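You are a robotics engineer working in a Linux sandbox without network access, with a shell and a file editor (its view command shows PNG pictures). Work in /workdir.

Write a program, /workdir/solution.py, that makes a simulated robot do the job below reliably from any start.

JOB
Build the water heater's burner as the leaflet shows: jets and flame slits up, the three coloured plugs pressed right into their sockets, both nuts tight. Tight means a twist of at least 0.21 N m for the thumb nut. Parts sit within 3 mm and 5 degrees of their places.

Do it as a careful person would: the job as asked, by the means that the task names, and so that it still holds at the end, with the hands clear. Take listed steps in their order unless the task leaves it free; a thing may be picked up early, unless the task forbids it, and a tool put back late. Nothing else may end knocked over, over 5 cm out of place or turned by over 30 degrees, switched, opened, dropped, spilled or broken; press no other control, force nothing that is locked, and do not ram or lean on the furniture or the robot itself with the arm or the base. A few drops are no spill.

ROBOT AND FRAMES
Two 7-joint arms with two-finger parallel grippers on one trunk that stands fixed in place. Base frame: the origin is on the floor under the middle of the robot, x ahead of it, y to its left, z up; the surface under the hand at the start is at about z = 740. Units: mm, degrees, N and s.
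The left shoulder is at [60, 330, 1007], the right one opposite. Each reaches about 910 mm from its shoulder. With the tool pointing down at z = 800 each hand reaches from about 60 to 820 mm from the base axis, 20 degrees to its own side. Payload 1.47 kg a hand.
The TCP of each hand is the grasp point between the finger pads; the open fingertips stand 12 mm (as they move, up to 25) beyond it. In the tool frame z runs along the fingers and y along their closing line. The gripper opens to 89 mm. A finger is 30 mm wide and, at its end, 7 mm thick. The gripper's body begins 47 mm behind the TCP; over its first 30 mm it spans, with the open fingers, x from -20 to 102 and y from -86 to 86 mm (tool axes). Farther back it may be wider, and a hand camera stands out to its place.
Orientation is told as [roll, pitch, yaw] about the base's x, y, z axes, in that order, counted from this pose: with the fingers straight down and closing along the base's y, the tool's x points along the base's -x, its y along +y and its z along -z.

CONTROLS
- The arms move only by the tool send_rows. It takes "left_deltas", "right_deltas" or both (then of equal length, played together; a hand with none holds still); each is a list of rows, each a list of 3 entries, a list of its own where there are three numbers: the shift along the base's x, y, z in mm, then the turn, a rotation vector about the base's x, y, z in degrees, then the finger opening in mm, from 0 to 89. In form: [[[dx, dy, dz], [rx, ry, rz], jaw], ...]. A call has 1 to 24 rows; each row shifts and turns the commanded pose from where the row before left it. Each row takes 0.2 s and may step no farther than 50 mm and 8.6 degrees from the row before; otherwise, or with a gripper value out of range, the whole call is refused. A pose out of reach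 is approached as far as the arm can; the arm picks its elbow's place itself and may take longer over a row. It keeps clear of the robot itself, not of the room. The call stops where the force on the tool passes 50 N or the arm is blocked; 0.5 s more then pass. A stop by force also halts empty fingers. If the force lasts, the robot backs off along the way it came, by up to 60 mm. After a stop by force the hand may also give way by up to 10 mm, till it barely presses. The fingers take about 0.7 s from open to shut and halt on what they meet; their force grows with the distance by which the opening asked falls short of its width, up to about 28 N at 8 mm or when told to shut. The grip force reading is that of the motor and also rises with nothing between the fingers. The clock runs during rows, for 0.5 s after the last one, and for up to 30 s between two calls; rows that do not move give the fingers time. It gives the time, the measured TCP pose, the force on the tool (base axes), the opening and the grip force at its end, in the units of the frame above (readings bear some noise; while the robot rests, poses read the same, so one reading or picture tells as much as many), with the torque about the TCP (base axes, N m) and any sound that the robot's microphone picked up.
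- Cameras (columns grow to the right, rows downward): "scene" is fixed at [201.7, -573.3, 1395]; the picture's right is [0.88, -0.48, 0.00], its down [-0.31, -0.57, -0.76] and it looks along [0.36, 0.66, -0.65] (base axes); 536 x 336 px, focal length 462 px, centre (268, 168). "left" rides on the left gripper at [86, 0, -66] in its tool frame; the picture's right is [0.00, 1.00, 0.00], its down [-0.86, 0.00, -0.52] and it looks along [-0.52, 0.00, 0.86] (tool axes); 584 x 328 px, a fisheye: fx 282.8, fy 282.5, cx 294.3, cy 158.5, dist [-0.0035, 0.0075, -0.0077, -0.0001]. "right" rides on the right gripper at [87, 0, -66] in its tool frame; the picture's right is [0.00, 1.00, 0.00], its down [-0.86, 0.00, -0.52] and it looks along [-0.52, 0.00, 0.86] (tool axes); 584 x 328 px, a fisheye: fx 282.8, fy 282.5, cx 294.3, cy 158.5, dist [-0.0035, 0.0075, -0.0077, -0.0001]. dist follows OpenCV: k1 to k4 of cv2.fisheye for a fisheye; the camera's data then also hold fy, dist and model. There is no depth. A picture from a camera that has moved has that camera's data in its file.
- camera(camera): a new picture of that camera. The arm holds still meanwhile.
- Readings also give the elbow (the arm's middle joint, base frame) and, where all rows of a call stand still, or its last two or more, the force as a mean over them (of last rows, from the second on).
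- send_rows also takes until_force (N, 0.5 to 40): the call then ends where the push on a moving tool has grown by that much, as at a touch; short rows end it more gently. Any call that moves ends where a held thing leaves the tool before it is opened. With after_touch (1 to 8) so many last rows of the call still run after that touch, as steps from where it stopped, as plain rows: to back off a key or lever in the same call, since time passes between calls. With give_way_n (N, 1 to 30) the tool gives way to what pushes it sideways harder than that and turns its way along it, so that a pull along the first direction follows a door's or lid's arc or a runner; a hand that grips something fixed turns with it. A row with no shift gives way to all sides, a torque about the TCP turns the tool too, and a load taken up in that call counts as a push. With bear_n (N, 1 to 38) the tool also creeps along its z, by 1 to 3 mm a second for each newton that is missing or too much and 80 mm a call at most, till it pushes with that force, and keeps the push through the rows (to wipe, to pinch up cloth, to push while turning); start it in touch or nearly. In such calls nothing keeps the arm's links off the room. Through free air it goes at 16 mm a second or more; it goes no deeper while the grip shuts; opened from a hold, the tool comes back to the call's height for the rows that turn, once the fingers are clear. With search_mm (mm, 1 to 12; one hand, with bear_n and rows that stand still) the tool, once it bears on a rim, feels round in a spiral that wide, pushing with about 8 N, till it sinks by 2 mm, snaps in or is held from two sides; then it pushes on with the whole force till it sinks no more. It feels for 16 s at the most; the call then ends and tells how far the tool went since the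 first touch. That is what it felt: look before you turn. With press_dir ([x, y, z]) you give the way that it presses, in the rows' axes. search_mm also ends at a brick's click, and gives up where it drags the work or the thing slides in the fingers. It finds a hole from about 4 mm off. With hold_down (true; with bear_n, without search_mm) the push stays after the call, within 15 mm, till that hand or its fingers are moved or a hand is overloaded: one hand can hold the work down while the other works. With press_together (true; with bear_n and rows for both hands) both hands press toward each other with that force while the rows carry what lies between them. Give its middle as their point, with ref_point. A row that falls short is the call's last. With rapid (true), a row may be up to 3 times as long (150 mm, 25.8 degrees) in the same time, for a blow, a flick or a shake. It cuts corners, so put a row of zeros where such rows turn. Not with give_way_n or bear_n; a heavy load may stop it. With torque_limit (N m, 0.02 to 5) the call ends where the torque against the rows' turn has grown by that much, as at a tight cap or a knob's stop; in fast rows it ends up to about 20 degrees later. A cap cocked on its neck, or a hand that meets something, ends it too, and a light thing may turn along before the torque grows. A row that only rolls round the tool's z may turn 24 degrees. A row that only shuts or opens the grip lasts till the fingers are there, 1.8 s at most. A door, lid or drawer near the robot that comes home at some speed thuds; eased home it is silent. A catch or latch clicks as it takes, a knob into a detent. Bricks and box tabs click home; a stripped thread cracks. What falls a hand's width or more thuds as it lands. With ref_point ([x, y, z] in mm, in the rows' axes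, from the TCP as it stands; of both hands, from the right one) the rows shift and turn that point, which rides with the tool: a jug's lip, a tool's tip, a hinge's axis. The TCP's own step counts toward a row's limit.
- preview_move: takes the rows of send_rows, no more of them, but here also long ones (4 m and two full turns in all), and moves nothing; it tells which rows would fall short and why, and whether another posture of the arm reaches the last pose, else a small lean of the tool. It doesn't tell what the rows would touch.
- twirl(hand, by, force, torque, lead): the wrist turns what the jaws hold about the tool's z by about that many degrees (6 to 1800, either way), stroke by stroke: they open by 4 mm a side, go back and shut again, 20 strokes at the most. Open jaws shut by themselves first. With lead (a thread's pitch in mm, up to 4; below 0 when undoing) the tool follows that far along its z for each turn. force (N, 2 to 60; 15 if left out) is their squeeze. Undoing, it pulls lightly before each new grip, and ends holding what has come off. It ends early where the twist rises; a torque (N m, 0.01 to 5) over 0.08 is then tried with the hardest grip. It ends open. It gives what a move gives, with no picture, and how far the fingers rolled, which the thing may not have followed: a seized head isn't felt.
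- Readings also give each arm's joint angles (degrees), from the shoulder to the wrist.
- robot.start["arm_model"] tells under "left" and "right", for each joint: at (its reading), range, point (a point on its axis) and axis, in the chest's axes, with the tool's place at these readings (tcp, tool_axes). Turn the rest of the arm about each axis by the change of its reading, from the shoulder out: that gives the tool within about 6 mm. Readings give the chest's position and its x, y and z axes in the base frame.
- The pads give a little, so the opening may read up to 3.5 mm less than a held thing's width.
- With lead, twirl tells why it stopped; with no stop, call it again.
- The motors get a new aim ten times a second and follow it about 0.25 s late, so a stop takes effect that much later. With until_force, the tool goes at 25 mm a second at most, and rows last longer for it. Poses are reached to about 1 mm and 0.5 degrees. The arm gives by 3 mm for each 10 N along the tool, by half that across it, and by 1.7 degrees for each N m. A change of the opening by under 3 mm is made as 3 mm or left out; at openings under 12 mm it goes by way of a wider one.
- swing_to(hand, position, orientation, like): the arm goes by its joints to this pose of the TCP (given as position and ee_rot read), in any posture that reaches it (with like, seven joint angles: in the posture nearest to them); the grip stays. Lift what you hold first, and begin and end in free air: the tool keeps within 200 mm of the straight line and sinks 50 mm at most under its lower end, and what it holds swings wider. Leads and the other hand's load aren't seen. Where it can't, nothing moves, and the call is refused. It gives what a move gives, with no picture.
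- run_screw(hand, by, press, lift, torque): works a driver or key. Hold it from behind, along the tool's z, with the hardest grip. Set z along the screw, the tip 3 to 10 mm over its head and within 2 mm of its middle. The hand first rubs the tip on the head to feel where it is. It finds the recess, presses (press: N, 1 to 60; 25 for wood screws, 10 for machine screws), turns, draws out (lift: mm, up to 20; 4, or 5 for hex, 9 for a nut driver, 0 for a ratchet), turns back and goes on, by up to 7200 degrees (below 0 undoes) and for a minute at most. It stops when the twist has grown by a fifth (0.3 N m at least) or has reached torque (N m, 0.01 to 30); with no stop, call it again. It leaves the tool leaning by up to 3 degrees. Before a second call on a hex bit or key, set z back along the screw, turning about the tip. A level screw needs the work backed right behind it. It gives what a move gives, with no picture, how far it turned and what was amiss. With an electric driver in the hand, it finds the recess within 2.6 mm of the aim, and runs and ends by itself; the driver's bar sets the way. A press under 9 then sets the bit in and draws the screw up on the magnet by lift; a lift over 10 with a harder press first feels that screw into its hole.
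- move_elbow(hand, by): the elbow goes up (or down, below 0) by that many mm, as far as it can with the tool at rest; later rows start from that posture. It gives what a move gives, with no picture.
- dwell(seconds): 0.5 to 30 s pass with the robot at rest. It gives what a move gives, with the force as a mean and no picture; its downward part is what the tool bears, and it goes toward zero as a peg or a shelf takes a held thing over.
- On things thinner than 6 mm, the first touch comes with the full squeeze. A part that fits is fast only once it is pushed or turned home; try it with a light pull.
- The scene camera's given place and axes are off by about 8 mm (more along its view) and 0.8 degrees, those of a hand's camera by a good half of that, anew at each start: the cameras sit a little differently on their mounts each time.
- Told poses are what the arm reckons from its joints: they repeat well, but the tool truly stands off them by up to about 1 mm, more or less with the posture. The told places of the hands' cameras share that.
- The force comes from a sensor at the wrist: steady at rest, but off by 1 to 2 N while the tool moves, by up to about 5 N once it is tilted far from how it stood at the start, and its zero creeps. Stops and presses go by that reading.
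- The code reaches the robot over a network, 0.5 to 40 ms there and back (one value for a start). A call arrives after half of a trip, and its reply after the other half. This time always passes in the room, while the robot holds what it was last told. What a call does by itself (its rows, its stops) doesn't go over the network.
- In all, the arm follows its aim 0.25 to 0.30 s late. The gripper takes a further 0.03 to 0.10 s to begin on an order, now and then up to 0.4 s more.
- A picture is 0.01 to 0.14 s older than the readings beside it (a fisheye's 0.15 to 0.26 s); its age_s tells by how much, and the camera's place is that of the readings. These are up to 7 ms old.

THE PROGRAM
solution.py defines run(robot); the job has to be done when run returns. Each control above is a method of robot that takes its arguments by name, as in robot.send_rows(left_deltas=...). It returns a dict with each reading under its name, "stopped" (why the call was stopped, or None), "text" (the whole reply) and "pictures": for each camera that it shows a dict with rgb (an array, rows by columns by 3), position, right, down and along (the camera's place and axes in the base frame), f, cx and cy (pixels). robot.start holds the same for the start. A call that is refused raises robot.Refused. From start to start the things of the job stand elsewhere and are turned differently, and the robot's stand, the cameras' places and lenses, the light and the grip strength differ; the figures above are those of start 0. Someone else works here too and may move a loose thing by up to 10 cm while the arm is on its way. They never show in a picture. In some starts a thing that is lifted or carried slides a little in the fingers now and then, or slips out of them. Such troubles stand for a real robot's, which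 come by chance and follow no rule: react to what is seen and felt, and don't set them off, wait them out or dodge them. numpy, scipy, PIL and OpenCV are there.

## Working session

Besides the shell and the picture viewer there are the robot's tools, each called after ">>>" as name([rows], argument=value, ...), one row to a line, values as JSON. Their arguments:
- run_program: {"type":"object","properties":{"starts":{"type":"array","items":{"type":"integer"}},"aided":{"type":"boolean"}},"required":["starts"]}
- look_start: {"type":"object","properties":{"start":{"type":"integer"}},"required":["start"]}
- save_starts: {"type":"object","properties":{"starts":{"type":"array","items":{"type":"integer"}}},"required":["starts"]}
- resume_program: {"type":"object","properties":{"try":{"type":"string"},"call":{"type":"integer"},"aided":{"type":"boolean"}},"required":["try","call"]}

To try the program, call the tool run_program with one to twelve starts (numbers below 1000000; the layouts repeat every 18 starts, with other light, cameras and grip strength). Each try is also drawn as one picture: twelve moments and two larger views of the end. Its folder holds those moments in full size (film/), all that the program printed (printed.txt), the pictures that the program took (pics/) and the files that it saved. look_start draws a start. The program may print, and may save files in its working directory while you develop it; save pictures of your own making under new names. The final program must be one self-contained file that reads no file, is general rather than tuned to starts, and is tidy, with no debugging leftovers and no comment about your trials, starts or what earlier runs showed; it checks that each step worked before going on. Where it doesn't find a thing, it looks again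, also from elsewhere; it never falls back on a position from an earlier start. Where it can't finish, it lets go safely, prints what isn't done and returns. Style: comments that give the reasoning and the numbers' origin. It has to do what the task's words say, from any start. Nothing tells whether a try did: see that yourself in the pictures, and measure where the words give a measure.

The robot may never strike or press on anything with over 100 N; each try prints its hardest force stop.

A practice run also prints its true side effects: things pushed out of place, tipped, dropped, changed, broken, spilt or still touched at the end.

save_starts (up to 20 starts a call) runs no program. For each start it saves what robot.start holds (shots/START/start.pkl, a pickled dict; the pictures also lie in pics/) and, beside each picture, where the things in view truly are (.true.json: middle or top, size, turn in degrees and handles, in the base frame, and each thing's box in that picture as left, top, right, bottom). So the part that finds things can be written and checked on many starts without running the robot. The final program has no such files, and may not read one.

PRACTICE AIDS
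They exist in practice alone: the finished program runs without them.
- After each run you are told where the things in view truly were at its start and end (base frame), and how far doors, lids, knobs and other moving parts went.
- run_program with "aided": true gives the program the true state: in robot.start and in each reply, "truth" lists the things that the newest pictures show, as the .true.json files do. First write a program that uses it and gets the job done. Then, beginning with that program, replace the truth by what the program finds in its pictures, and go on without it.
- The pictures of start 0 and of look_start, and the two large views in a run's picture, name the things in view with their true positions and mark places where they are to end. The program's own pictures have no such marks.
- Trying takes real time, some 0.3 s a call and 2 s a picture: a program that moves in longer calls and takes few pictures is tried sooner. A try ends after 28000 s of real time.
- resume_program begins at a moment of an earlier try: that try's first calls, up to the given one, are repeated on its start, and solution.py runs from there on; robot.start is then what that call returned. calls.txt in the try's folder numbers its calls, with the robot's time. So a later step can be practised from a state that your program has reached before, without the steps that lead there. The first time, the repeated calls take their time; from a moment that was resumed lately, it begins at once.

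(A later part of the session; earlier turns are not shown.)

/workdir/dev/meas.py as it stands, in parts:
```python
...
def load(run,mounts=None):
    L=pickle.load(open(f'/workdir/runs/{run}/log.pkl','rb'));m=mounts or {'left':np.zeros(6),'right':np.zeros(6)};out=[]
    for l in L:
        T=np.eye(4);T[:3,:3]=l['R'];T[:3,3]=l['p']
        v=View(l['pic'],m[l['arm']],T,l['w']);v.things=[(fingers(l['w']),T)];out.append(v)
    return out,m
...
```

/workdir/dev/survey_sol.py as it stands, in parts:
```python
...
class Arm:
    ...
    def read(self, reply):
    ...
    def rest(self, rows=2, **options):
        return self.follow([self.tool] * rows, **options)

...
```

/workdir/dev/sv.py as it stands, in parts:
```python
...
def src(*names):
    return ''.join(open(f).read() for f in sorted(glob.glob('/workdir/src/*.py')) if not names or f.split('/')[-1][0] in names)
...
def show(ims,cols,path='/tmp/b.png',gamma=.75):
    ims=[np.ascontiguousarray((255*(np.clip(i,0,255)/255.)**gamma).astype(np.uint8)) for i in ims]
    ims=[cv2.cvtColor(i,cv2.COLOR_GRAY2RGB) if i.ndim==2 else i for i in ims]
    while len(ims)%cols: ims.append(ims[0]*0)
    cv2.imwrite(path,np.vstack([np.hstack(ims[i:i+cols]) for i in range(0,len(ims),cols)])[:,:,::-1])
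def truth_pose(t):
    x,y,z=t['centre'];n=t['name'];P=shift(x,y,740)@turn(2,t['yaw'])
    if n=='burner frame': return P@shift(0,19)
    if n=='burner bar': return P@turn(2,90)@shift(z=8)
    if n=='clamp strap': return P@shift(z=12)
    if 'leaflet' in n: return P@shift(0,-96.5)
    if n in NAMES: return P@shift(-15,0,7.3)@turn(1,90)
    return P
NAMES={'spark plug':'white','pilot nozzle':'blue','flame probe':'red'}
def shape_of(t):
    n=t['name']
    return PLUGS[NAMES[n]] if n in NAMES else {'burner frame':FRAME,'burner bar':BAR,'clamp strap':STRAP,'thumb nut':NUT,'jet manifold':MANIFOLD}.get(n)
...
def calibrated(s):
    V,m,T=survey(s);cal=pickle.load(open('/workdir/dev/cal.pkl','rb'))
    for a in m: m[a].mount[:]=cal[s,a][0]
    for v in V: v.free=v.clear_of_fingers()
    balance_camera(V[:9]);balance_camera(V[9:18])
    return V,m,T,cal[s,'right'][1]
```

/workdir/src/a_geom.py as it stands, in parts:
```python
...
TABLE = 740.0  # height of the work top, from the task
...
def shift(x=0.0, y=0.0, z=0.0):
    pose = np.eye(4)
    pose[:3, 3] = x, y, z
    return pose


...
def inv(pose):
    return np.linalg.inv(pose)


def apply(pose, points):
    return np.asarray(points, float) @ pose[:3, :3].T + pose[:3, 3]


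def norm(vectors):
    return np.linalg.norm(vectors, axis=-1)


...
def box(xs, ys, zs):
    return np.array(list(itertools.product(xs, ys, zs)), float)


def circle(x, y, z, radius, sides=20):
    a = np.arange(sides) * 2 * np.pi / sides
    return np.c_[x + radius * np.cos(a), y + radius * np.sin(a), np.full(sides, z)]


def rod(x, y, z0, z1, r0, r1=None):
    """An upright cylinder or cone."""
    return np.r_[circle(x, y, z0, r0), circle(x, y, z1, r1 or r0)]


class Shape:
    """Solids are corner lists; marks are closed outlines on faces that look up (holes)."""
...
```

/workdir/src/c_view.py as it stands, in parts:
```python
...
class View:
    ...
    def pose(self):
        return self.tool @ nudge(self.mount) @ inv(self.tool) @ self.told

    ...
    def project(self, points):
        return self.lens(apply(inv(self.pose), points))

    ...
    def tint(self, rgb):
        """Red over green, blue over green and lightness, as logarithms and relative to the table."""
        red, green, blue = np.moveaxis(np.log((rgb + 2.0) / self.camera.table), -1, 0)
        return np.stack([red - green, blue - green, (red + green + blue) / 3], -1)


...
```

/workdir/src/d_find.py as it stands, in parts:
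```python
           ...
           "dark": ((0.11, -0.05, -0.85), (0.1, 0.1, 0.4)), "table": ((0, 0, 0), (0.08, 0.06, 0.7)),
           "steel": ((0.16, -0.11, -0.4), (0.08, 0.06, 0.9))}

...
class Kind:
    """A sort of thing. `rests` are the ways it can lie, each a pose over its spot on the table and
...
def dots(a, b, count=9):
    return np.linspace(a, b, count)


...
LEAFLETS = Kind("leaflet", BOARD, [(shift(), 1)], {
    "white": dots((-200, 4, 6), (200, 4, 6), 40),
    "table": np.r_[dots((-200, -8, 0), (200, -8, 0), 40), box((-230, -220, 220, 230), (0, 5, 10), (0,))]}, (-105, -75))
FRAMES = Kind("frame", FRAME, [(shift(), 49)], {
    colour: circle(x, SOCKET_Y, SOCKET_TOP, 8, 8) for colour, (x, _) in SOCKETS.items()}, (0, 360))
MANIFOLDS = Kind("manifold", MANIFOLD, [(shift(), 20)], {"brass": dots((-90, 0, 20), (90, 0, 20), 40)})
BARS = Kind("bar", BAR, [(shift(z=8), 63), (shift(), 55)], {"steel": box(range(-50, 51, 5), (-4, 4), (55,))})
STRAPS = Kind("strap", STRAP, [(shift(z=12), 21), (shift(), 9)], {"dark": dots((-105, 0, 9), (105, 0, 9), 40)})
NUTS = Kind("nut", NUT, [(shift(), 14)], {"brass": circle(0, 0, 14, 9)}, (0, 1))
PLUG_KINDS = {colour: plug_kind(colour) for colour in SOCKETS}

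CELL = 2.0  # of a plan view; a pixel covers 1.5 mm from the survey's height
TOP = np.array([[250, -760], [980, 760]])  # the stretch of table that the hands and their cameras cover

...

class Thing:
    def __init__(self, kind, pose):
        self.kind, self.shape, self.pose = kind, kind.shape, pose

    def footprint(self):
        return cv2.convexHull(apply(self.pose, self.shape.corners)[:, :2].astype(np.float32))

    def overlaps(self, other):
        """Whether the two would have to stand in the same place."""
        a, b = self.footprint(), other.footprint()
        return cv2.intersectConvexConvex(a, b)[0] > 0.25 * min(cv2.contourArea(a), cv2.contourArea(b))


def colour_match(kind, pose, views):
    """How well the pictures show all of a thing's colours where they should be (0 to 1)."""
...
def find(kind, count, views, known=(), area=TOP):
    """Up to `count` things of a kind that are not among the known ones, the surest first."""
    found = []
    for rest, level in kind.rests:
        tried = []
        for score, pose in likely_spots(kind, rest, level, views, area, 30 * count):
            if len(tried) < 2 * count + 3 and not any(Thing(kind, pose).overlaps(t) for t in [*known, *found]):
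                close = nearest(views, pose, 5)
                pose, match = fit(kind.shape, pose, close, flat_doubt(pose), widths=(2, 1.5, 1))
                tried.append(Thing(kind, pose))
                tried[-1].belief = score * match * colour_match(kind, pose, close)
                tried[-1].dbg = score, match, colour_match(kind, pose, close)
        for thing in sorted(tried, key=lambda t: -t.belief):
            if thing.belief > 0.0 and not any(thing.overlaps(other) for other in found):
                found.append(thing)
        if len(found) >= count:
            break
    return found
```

View /tmp/b.png

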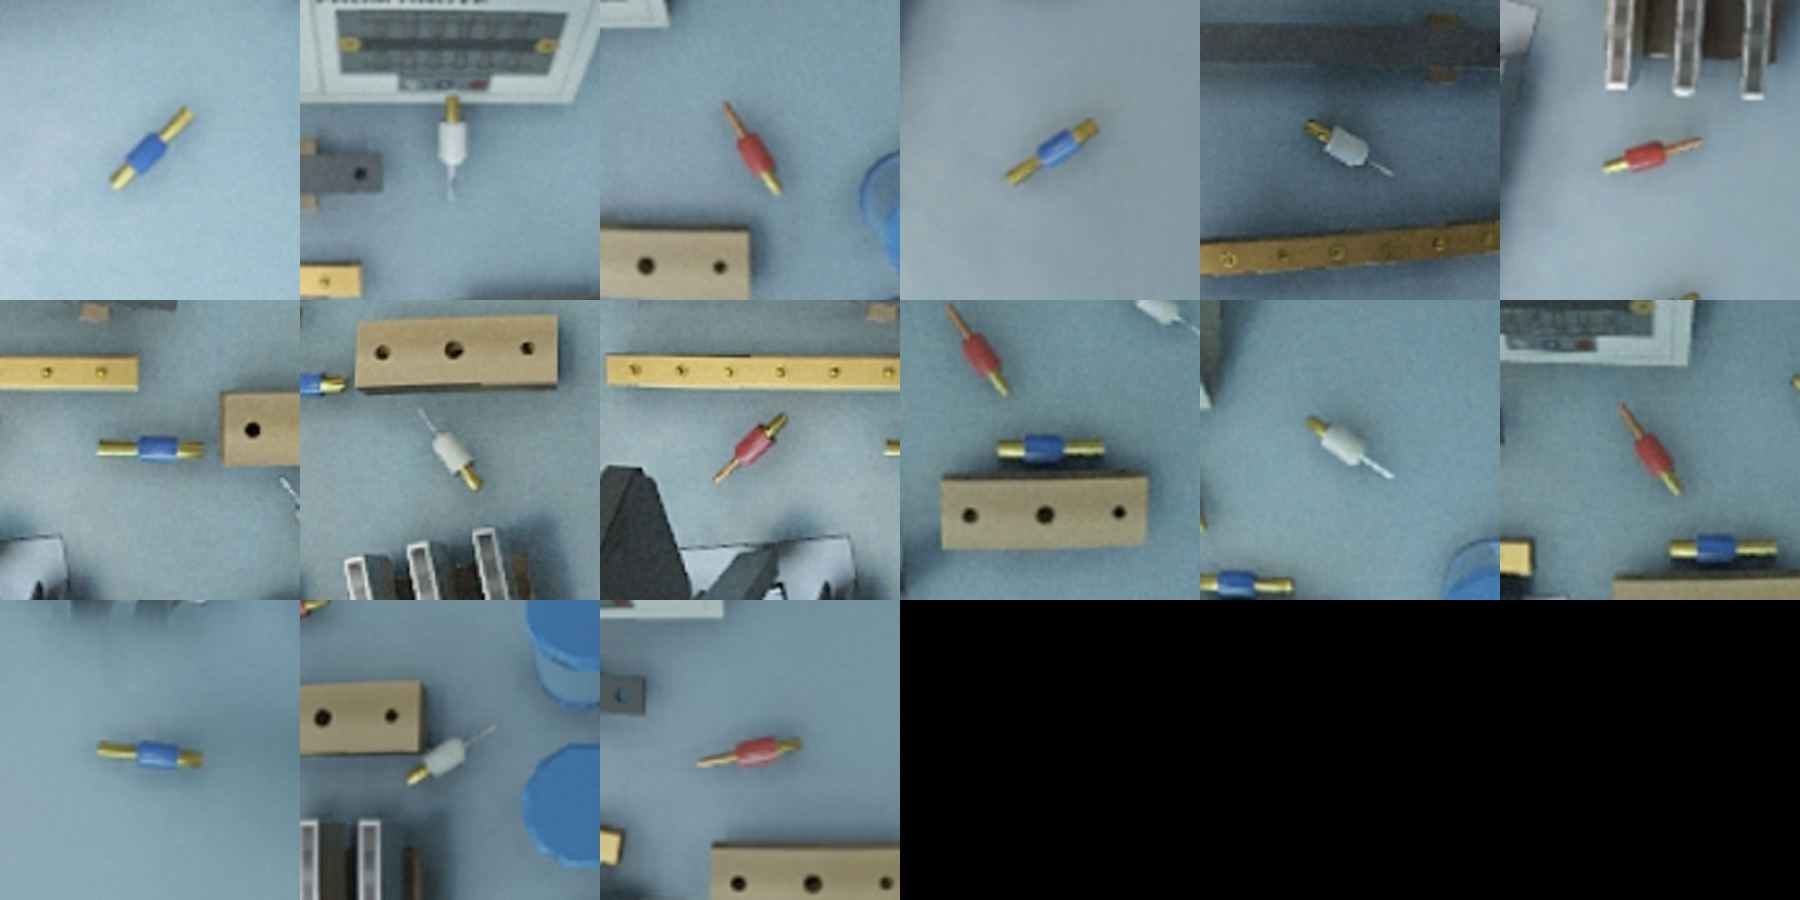

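```bash
cd /workdir && export OPENBLAS_NUM_THREADS=1 && python3 - <<'E'
p='src/d_find.py';s=open(p).read()
s=s.replace('''"white": dots((-200, 4, 6), (200, 4, 6), 40),
    "table": np.r_[dots((-200, -8, 0), (200, -8, 0), 40), box((-230, -220, 220, 230), (0, 5, 10), (0,))]}''','''"white": dots((-205, 4, 6), (205, 4, 6), 40),
    "table": np.r_[dots((-200, -8, 0), (200, -8, 0)), box((-228, -218, 218, 228), (0, 4), (0,))]}''')
s=s.replace("TOP = np.array([[250, -760], [980, 760]])  # the stretch of table that the hands and their cameras cover","TOP = np.array([[290, -620], [960, 620]])  # the stretch of table that the hands reach")
s=s.replace("thing.belief > 0.0 and","thing.belief > 0.2 and").replace("    return found\n","    return found[:count]\n").replace("                tried[-1].dbg = score, match, colour_match(kind, pose, close)\n","")
s=s.replace("widths=(2, 1.5, 1))","widths=(3, 2, 1.3, 1))")
open(p,'w').write(s)
E
cat > src/e_map.py <<'E'


# ---------------------------------------------------------------------------------------------
# Everything else on the table, as a height map.
# ---------------------------------------------------------------------------------------------

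GRID, TALLEST = 3.0, 270.0  # the map's cell; nothing on the table is taller than the leaflets
COLUMNS = np.stack(np.meshgrid(*map(np.arange, *TOP, (GRID, GRID)), [TABLE], indexing="ij"), -1)[:, :, 0]


def backdrop(view, leaflets):
    """Mask of the pixels that show the bare table or a leaflet's paper."""
    red, blue, light = np.moveaxis(view.tint(255 * view.tone ** 2), -1, 0)
    # Grey things are at least 0.15 warmer than the table, the blue filter housings 0.5 colder.
    mask = (red - blue < 0.09) & (red - blue > -0.25) & (abs(red + blue) < 0.15) & (light > -1.0)
    board = np.zeros(mask.shape, np.uint8)
    for leaflet in leaflets:
        face = np.linspace(dots((-208, 0, 1), (208, 0, 1), 30), dots((-208, 150, 265), (208, 150, 265), 30), 30)
        rim = np.r_[face[0], face[:, -1], face[-1, ::-1], face[::-1, 0]]
        if apply(inv(leaflet.pose), view.pose[:3, 3]) @ [0, -267, 150] > 0:  # seen from its front
            cv2.fillPoly(board, [view.project(apply(leaflet.pose, rim)).round().astype(np.int32)], 1)
    return (mask | (board > 0) & (abs(red - blue - 0.2) < 0.15) & (light > -0.4)) & view.free


def carve(views, leaflets):
    """Heights over the table. A point is free if two cameras look through it at the backdrop."""
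    masks = [backdrop(view, leaflets) for view in views]

    def solid(points):
        votes = np.zeros(len(points), int)
        for view, mask in zip(views, masks):
            open_ = np.flatnonzero(votes < 2)
            column, row = np.clip(view.project(points[open_]).round(), 0, view.size - 1).astype(int).T
            votes[open_] += mask[row, column]
        return votes < 2

    heights = np.zeros(COLUMNS.shape[:2], np.float32)
    taken = solid(COLUMNS.reshape(-1, 3) + [0, 0, GRID]).reshape(heights.shape).astype(np.uint8)
    taken = np.argwhere(cv2.dilate(taken, np.ones((5, 5), np.uint8)))  # things may overhang their foot
    for level in np.r_[np.arange(TALLEST, 120, -3 * GRID), np.arange(120, 0, -GRID)]:
        hit = solid(COLUMNS[tuple(taken.T)] + [0, 0, level])
        heights[tuple(taken[hit].T)], taken = level + GRID / 2, taken[~hit]
    return heights
E
cat > dev/t_map.py <<'E'
exec(open('dev/sv.py').read());exec(src('a','b','c','d','e'))
for s in map(int,sys.argv[1:]):
    V,m,T,F=calibrated(s);V=V[:18];t0=time.time()
    L=find(LEAFLETS,3,V,area=TOP+[[250,-330],[50,330]]);known=list(L)
    for k,c in ((FRAMES,1),(STRAPS,1),(MANIFOLDS,1),(NUTS,2),(BARS,6),*[(k,1) for k in PLUG_KINDS.values()]):
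        f=find(k,c,V,known);known+=f
        if len(f)<c: print(s,'missing',k.name)
    t1=time.time();H=carve(V,L)
    err={}
    for t in T:
        if shape_of(t) or 'leaflet' in t['name']:
            c=[0,0,15] if t['name'] in NAMES else [0,0,0]
            d=min(norm(apply(k.pose,c)-apply(truth_pose(t),c)) for k in known)
            if d>3.5: print('  off',t['name'],d.round(1))
    print(s,'%.0f %.0f'%(t1-t0,time.time()-t1),[(l.pose[:2,3].round().tolist(),round(l.belief,2)) for l in L],'least',min(k.belief for k in known[len(L):]).round(2))
    pickle.dump((H,[(k.kind.name,k.pose) for k in known]),open(f'dev/map{s}.pkl','wb'))
E
time (python3 dev/t_map.py 0 3 13 & python3 dev/t_map.py 10 12 16; wait)
cat > dev/v_map.py <<'E'
exec(open('dev/sv.py').read());exec(src('a','b','c','d','e'))
ims=[]
for s in map(int,sys.argv[1:]):
    H,K=pickle.load(open(f'dev/map{s}.pkl','rb'))
    im=cv2.applyColorMap(np.clip(H*255/200,0,255).astype(np.uint8),cv2.COLORMAP_TURBO)[::-1,::-1,::-1]
    ims.append(cv2.resize(im,None,fx=2,fy=2,interpolation=cv2.INTER_NEAREST))
show(ims,2,gamma=1)
E
python3 dev/v_map.py 0 3 13 10 12 16
```

```text
10 23 0 [([656.0, 475.0], np.float64(0.78)), ([850.0, -35.0], np.float64(0.57)), ([852.0, -666.0], np.float64(0.49))] least 0.36
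12 22 0 [([784.0, 48.0], np.float64(0.7)), ([606.0, 576.0], np.float64(0.64)), ([800.0, -566.0], np.float64(0.49))] least 0.25
16 22 0 [([799.0, 14.0], np.float64(0.75)), ([605.0, 476.0], np.float64(0.71)), ([796.0, -665.0], np.float64(0.52))] least 0.36
0 22 0 [([844.0, 4.0], np.float64(0.75)), ([654.0, 526.0], np.float64(0.7)), ([846.0, -615.0], np.float64(0.38))] least 0.4
3 22 0 [([657.0, 577.0], np.float64(0.67)), ([841.0, 93.0], np.float64(0.55)), ([851.0, -567.0], np.float64(0.44))] least 0.47
13 22 0 [([798.0, -24.0], np.float64(0.58)), ([607.0, 476.0], np.float64(0.55)), ([801.0, -666.0], np.float64(0.24))] least 0.32
real	1m10.054s
user	2m18.298s
sys	0m0.592s
```

View /tmp/b.png

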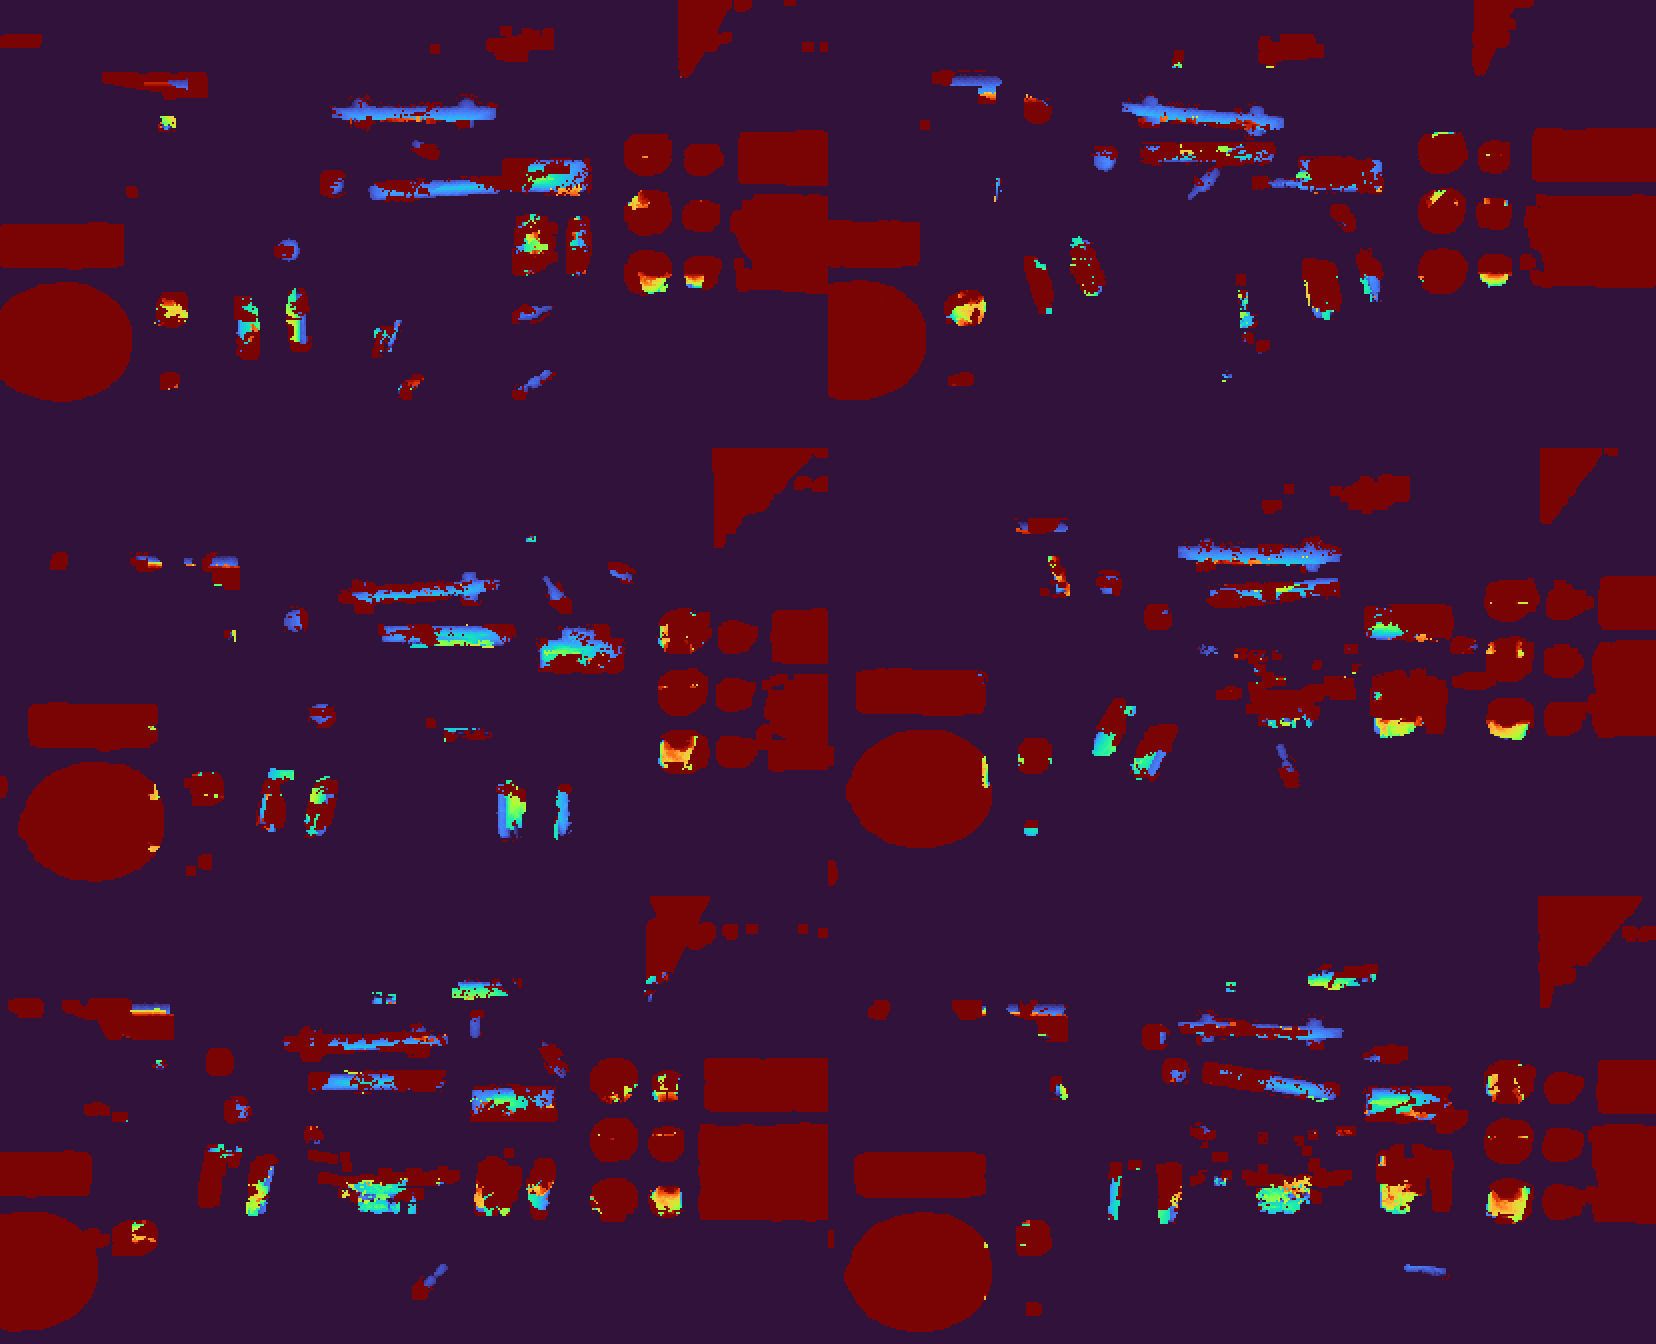

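```bash
cd /workdir && export OPENBLAS_NUM_THREADS=1 && python3 - <<'E'
p='src/e_map.py';s=open(p).read()
s=s.replace("GRID, TALLEST = 3.0, 270.0  # the map's cell; nothing on the table is taller than the leaflets","GRID, TALLEST = 3.0, 180.0  # the map's cell; apart from the leaflets, nothing is taller than the cruet's handle")
i=s.index('def carve')
s=s[:i]+'''def carve(views, leaflets):
    """Heights over the table. A point is free if two cameras look through it at the backdrop,
    or if the cameras do not agree on its colour."""
    layers = [np.dstack([view.tint(255 * view.tone ** 2) * [1, 1, 0.3], backdrop(view, leaflets), view.free])
              for view in views]

    def solid(points):
        seen = []
        for view, layer in zip(views, layers):
            column, row = np.clip(view.project(points).round(), 0, view.size - 1).astype(int).T
            seen.append(layer[row, column])
        seen = np.array(seen)
        tint, clear, covered = seen[..., :3], seen[..., 3], seen[..., 4]
        slant = np.array([norm(points[:, :2] - view.pose[:2, 3]) for view in views]) + 1e4 * (1 - covered)
        steepest = tint[slant.argmin(0), np.arange(len(points))]
        agree = np.sum(covered * (norm(tint - steepest) < 0.3), 0)
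        count = covered.sum(0)
        return (clear.sum(0) < np.where(count > 3, 2, 1)) & (agree > 0.6 * count)

    heights = np.zeros(COLUMNS.shape[:2], np.float32)
    taken = solid(COLUMNS.reshape(-1, 3) + [0, 0, 3 * GRID]).reshape(heights.shape).astype(np.uint8)
    taken = np.argwhere(cv2.dilate(taken, np.ones((9, 9), np.uint8)))  # things may overhang their foot
    for level in np.arange(TALLEST, 0, -GRID):
        hit = solid(COLUMNS[tuple(taken.T)] + [0, 0, level])
        heights[tuple(taken[hit].T)], taken = level + GRID / 2, taken[~hit]
    return cv2.medianBlur(heights, 3)
'''
open(p,'w').write(s)
E
cat > dev/t_map2.py <<'E'
exec(open('dev/sv.py').read());exec(src('a','b','c','d','e'))
for s in map(int,sys.argv[1:]):
    V,m,T,F=calibrated(s);V=V[:18];t0=time.time()
    H,K=pickle.load(open(f'dev/map{s}.pkl','rb'))
    H=carve(V,[Thing(LEAFLETS,p) for n,p in K if n=='leaflet'])
    pickle.dump((H,K),open(f'dev/map{s}.pkl','wb'))
    o=[]
    for t in T:
        if not shape_of(t) and 'leaflet' not in t['name']:
            d=apply(inv(truth_pose(t)),COLUMNS);h=H[(abs(d[...,0])<t['size'][0]*.33)&(abs(d[...,1])<t['size'][1]*.33)]
            if len(h): o.append('%s %d:%d/%d/%d'%(t['name'][:7],t['centre'][2]+t['size'][2]/2-740,*np.percentile(h,(10,50,100))))
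    print(s,'%.0fs'%(time.time()-t0),', '.join(o))
E
python3 dev/t_map2.py 0 3 13 & python3 dev/t_map2.py 10 12 16; wait;python3 dev/v_map.py 0 3 13 10 12 16
```

```text
0 4s pepper  58:48/58/151, vinegar 106:85/100/115, slotted 22:0/70/163, slotted 22:0/85/175, cruet h 167:168/175/181, strap r 12:0/31/181, filter  106:115/127/151, resin c 94:104/112/169, cruet s 32:34/88/181, probe b 22:46/61/88, filter  106:112/124/142, filter  106:115/127/154
3 3s pepper  58:21/55/175, vinegar 106:25/87/160, slotted 22:0/58/106, slotted 22:0/70/106, cruet h 167:172/178/181, strap r 12:0/34/181, filter  106:79/124/136, resin c 94:0/103/154, filter  106:113/124/139, filter  106:115/126/139, carbon  94:98/106/118, probe b 22:49/61/88
13 4s cruet h 167:169/175/181, pepper  58:28/55/130, vinegar 106:82/106/118, slotted 22:0/70/127, slotted 22:0/0/97, strap r 12:0/34/52, red pou 70:61/82/181, filter  106:115/129/151, resin c 94:0/0/151, filter  106:114/124/169, filter  106:115/130/151, probe b 22:46/61/178
10 4s pepper  58:48/58/67, vinegar 106:73/103/118, slotted 22:0/76/103, cruet h 167:169/175/181, strap r 12:7/34/181, filter  106:31/127/154, resin c 94:0/0/181, slotted 22:67/91/181, cruet s 32:40/91/181, filter  106:112/126/181, filter  106:115/130/154, probe b 22:49/58/94
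12 4s vinegar 106:91/109/127, pepper  58:0/0/94, slotted 22:67/82/148, slotted 22:0/85/127, strap r 12:0/28/49, cruet h 167:172/178/181, filter  106:70/124/136, resin c 94:0/100/136, probe b 22:46/58/148, filter  106:115/121/130, filter  106:76/124/136, carbon  94:0/51/166
16 4s cruet h 167:172/175/181, pepper  58:0/0/0, vinegar 106:85/106/118, slotted 22:0/0/112, strap r 12:0/46/181, red pou 70:94/100/181, filter  106:112/124/139, resin c 94:0/103/157, slotted 22:73/103/181, cruet s 32:43/97/181, filter  106:0/121/166, filter  106:115/124/139, probe b 22:47/61/91
```

View /tmp/b.png

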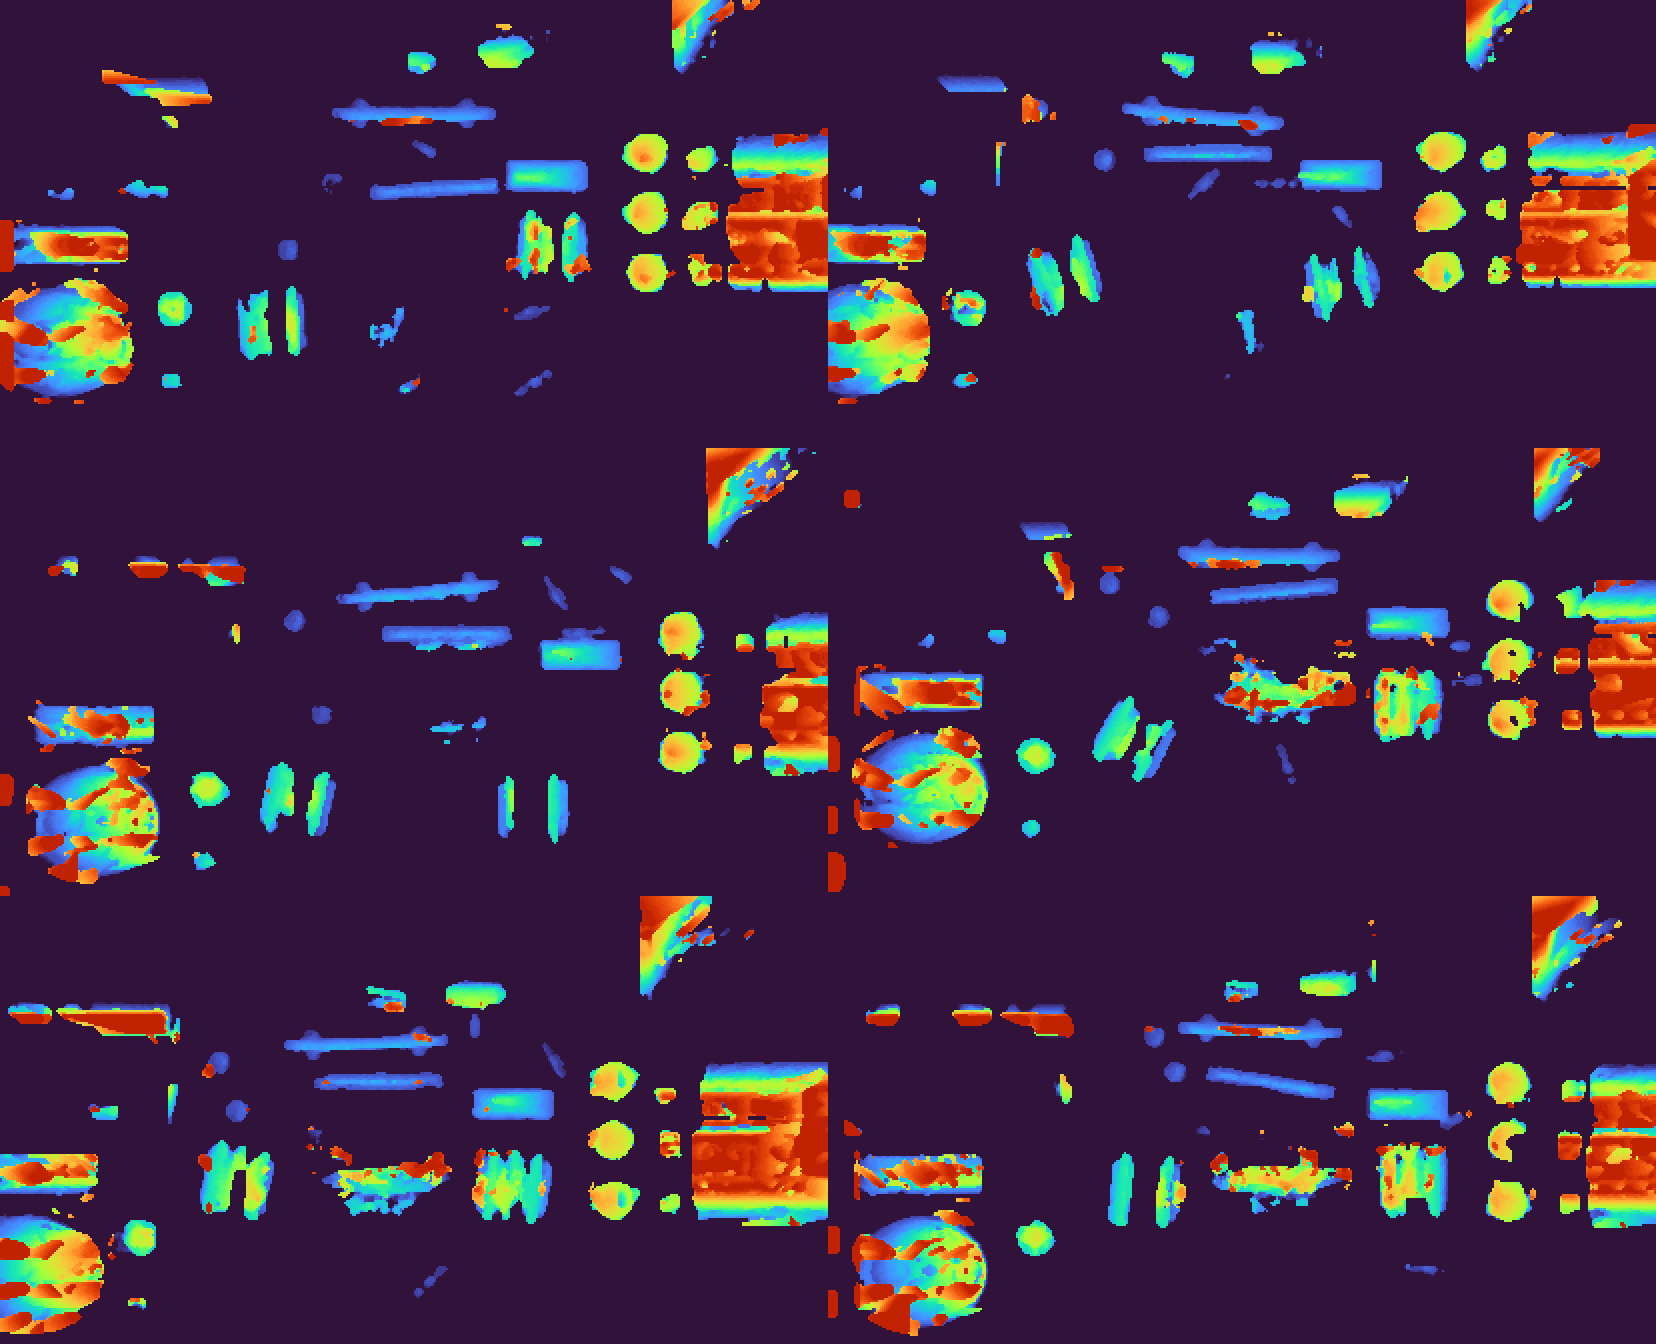

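```bash
cd /workdir && export OPENBLAS_NUM_THREADS=1 && python3 - <<'E'
p='src/d_find.py';s=open(p).read()
s=s.replace('''"steel": ((0.16, -0.11, -0.4), (0.08, 0.06, 0.9))}''','''"steel": ((0.16, -0.11, -0.4), (0.08, 0.06, 0.9)), "wood": ((0.33, -0.41, -0.1), (0.1, 0.12, 0.5)),
           "sky": ((-0.45, 0.38, -0.35), (0.2, 0.15, 0.5))}''')
s=s.replace('''PLUG_KINDS = ''','''BLOCKS = Kind("block", Shape([box((-58, 58), (-20, 20), (0, 23))]), [(shift(), 23)],
              {"wood": box(range(-50, 51, 10), (-14, 14), (23,))})
HOUSINGS = Kind("housing", Shape([rod(0, 0, 0, 106, 29)]), [(shift(), 106)], {"sky": circle(0, 0, 106, 22)}, (0, 1))
PLUG_KINDS = ''')
s=s.replace('''class Thing:
    def __init__(self, kind, pose):
        self.kind, self.shape, self.pose = kind, kind.shape, pose
''','''class Thing:
    def __init__(self, shape, pose, kind=None):
        self.shape, self.pose, self.kind = shape, pose, kind
''')
s=s.replace("Thing(kind, pose)","Thing(kind.shape, pose, kind)")
open(p,'w').write(s)
p='src/e_map.py';s=open(p).read()
s=s.replace("# Everything else on the table, as a height map.","# Everything else on the table, as boxes to keep clear of.")
i=s.index('def carve')
s=s[:i]+'''def clutter(views, known):
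    """Boxes round whatever hides the table and is not a known thing.

    A point is free if two cameras look through it at the backdrop; the rest counts as solid."""
    masks = [backdrop(view, [t for t in known if t.kind is LEAFLETS]) for view in views]

    def solid(points):
        votes = 0
        for view, mask in zip(views, masks):
            column, row = np.clip(view.project(points).round(), 0, view.size - 1).astype(int).T
            votes = votes + mask[row, column]
        return votes < 2

    taken = solid(COLUMNS.reshape(-1, 3) + [0, 0, 3 * GRID]).reshape(COLUMNS.shape[:2]).astype(np.uint8)
    for thing in known:
        rim = ((thing.footprint()[:, 0] - TOP[0]) / GRID).round().astype(np.int32)[:, ::-1].copy()
        cv2.fillConvexPoly(taken, rim, 0)
        cv2.polylines(taken, [rim], True, 0, 7)  # and the shadow at its foot
    cells = np.argwhere(cv2.morphologyEx(taken, cv2.MORPH_OPEN, np.ones((4, 4), np.uint8)))
    points = COLUMNS[tuple(cells.T)]
    heights = np.max([level * solid(points + [0, 0, level]) for level in np.arange(TALLEST, 0, -3 * GRID)], 0)
    tiles = (cells // 15) @ [1000, 1]
    boxes = []
    for tile in np.unique(tiles):
        low, high = points[tiles == tile].min(0) - GRID, points[tiles == tile].max(0) + GRID
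        top = TABLE + np.percentile(heights[tiles == tile], 80) + 3 * GRID
        boxes.append(box((low[0], high[0]), (low[1], high[1]), (TABLE, top)))
    return [Thing(Shape(boxes, step=200.0), shift())] if boxes else []


def take_stock(views):
    """Everything on the table: the parts that were found, and the things to keep clear of."""
    things = find(LEAFLETS, 3, views, area=TOP + [[250, -330], [50, 330]])
    for leaflet in things:
        leaflet.shape = LEAFLET
    for kind, count in [(HOUSINGS, 3), *NEEDED.items(), (BLOCKS, 1)]:
        things += find(kind, count, views, things)
    for thing in list(things):
        if thing.kind in STANDS and thing.pose[2, 3] > TABLE + 4:
            things.append(Thing(STANDS[thing.kind], shift(z=TABLE - thing.pose[2, 3]) @ thing.pose))
    return things + clutter(views, things)
'''
s=s.replace("\n\ndef backdrop",'''NEEDED = {FRAMES: 1, STRAPS: 1, MANIFOLDS: 1, NUTS: 2, BARS: 6, **dict.fromkeys(PLUG_KINDS.values(), 1)}
# A bar's share of its slotted block, and the strap's rest.
STANDS = {BARS: Shape([box((-40, 40), (-17, 17), (0, 22))]), STRAPS: Shape([box((-88, 88), (-20, 20), (0, 12))])}


def backdrop''').replace("(light > -1.0)","(light > -0.8)")
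open(p,'w').write(s)
E
cat >> dev/sv.py <<'E'
def dump_things(things,path):
    pickle.dump([(t.kind.name if t.kind else None,t.shape.solids,t.pose,getattr(t,'belief',0)) for t in things],open(path,'wb'))
def load_things(s):
    K={k.name:k for k in [*NEEDED,LEAFLETS,BLOCKS,HOUSINGS]}
    return [Thing(K[n].shape if n and n!='leaflet' else Shape(so,step=200.),p,K.get(n)) for n,so,p,b in pickle.load(open(f'/workdir/dev/map{s}.pkl','rb'))]
def plan_pic(things,sc=.62,extra=()):
    im=np.full((int(760*sc),int(1300*sc),3),255,np.uint8)
    px=lambda p:np.c_[(650-p[:,1])*sc,(1010-p[:,0])*sc].round().astype(np.int32)
    S=sorted([(apply(t.pose,so),t.kind) for t in things for so in t.shape.solids],key=lambda a:a[0][:,2].max())
    for p,k in S:
        c=cv2.applyColorMap(np.uint8([[min(255,(p[:,2].max()-740)*255/200)]]),cv2.COLORMAP_TURBO)[0,0,::-1].tolist()
        cv2.fillConvexPoly(im,cv2.convexHull(px(p)),c)
        if k: cv2.polylines(im,[cv2.convexHull(px(p))],True,(0,0,0))
    for p,c in extra: cv2.polylines(im,[cv2.convexHull(px(p))],True,c)
    return im
E
cat > dev/t_map.py <<'E'
exec(open('dev/sv.py').read());exec(src('a','b','c','d','e'))
for s in map(int,sys.argv[1:]):
    V,m,T,F=calibrated(s);V=V[:18];t0=time.time()
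    known=take_stock(V);dump_things(known,f'dev/map{s}.pkl');o=[]
    for t in T:
        if shape_of(t) or t['name'] in('burner leaflet','cruet leaflet','probe block','filter housing'):
            c=[0,0,15] if t['name'] in NAMES else [0,0,0]
            d=min(norm(apply(k.pose,c)-apply(truth_pose(t),c)) for k in known if k.kind)
            if d>3.5: o.append((t['name'],int(d)))
    print(s,'%.0fs'%(time.time()-t0),sum(k.kind is not None for k in known),o,'least',min((round(float(k.belief),2),k.kind.name) for k in known if k.kind))
E
python3 dev/t_map.py 0 1 2 3 4 5 6 7 8 & python3 dev/t_map.py 9 10 11 12 13 14 15 16 17; wait
python3 -c "
exec(open('dev/sv.py').read());exec(src('a','b','c','d','e'))
show([plan_pic(load_things(s),.46) for s in range(18)],3,gamma=1)"
```

```text
0 28s 21 [] least (0.38, 'housing')
1 28s 21 [] least (0.3, 'leaflet')
2 28s 21 [] least (0.32, 'leaflet')
3 28s 21 [] least (0.4, 'housing')
4 26s 20 [] least (0.38, 'white plug')
5 26s 20 [] least (0.36, 'bar')
6 27s 21 [] least (0.25, 'frame')
7 26s 21 [('filter housing', 4)] least (0.3, 'frame')
8 26s 21 [('cruet leaflet', 7)] least (0.26, 'leaflet')
9 29s 20 [('filter housing', 4), ('filter housing', 4), ('probe block', 3), ('burner leaflet', 4)] least (0.36, 'bar')
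10 29s 21 [] least (0.36, 'red plug')
11 28s 21 [] least (0.32, 'bar')
12 28s 21 [] least (0.25, 'white plug')
13 27s 21 [] least (0.24, 'leaflet')
14 27s 21 [] least (0.27, 'frame')
15 27s 21 [('burner leaflet', 9)] least (0.25, 'frame')
16 27s 21 [] least (0.36, 'bar')
17 29s 21 [] least (0.28, 'leaflet')
```

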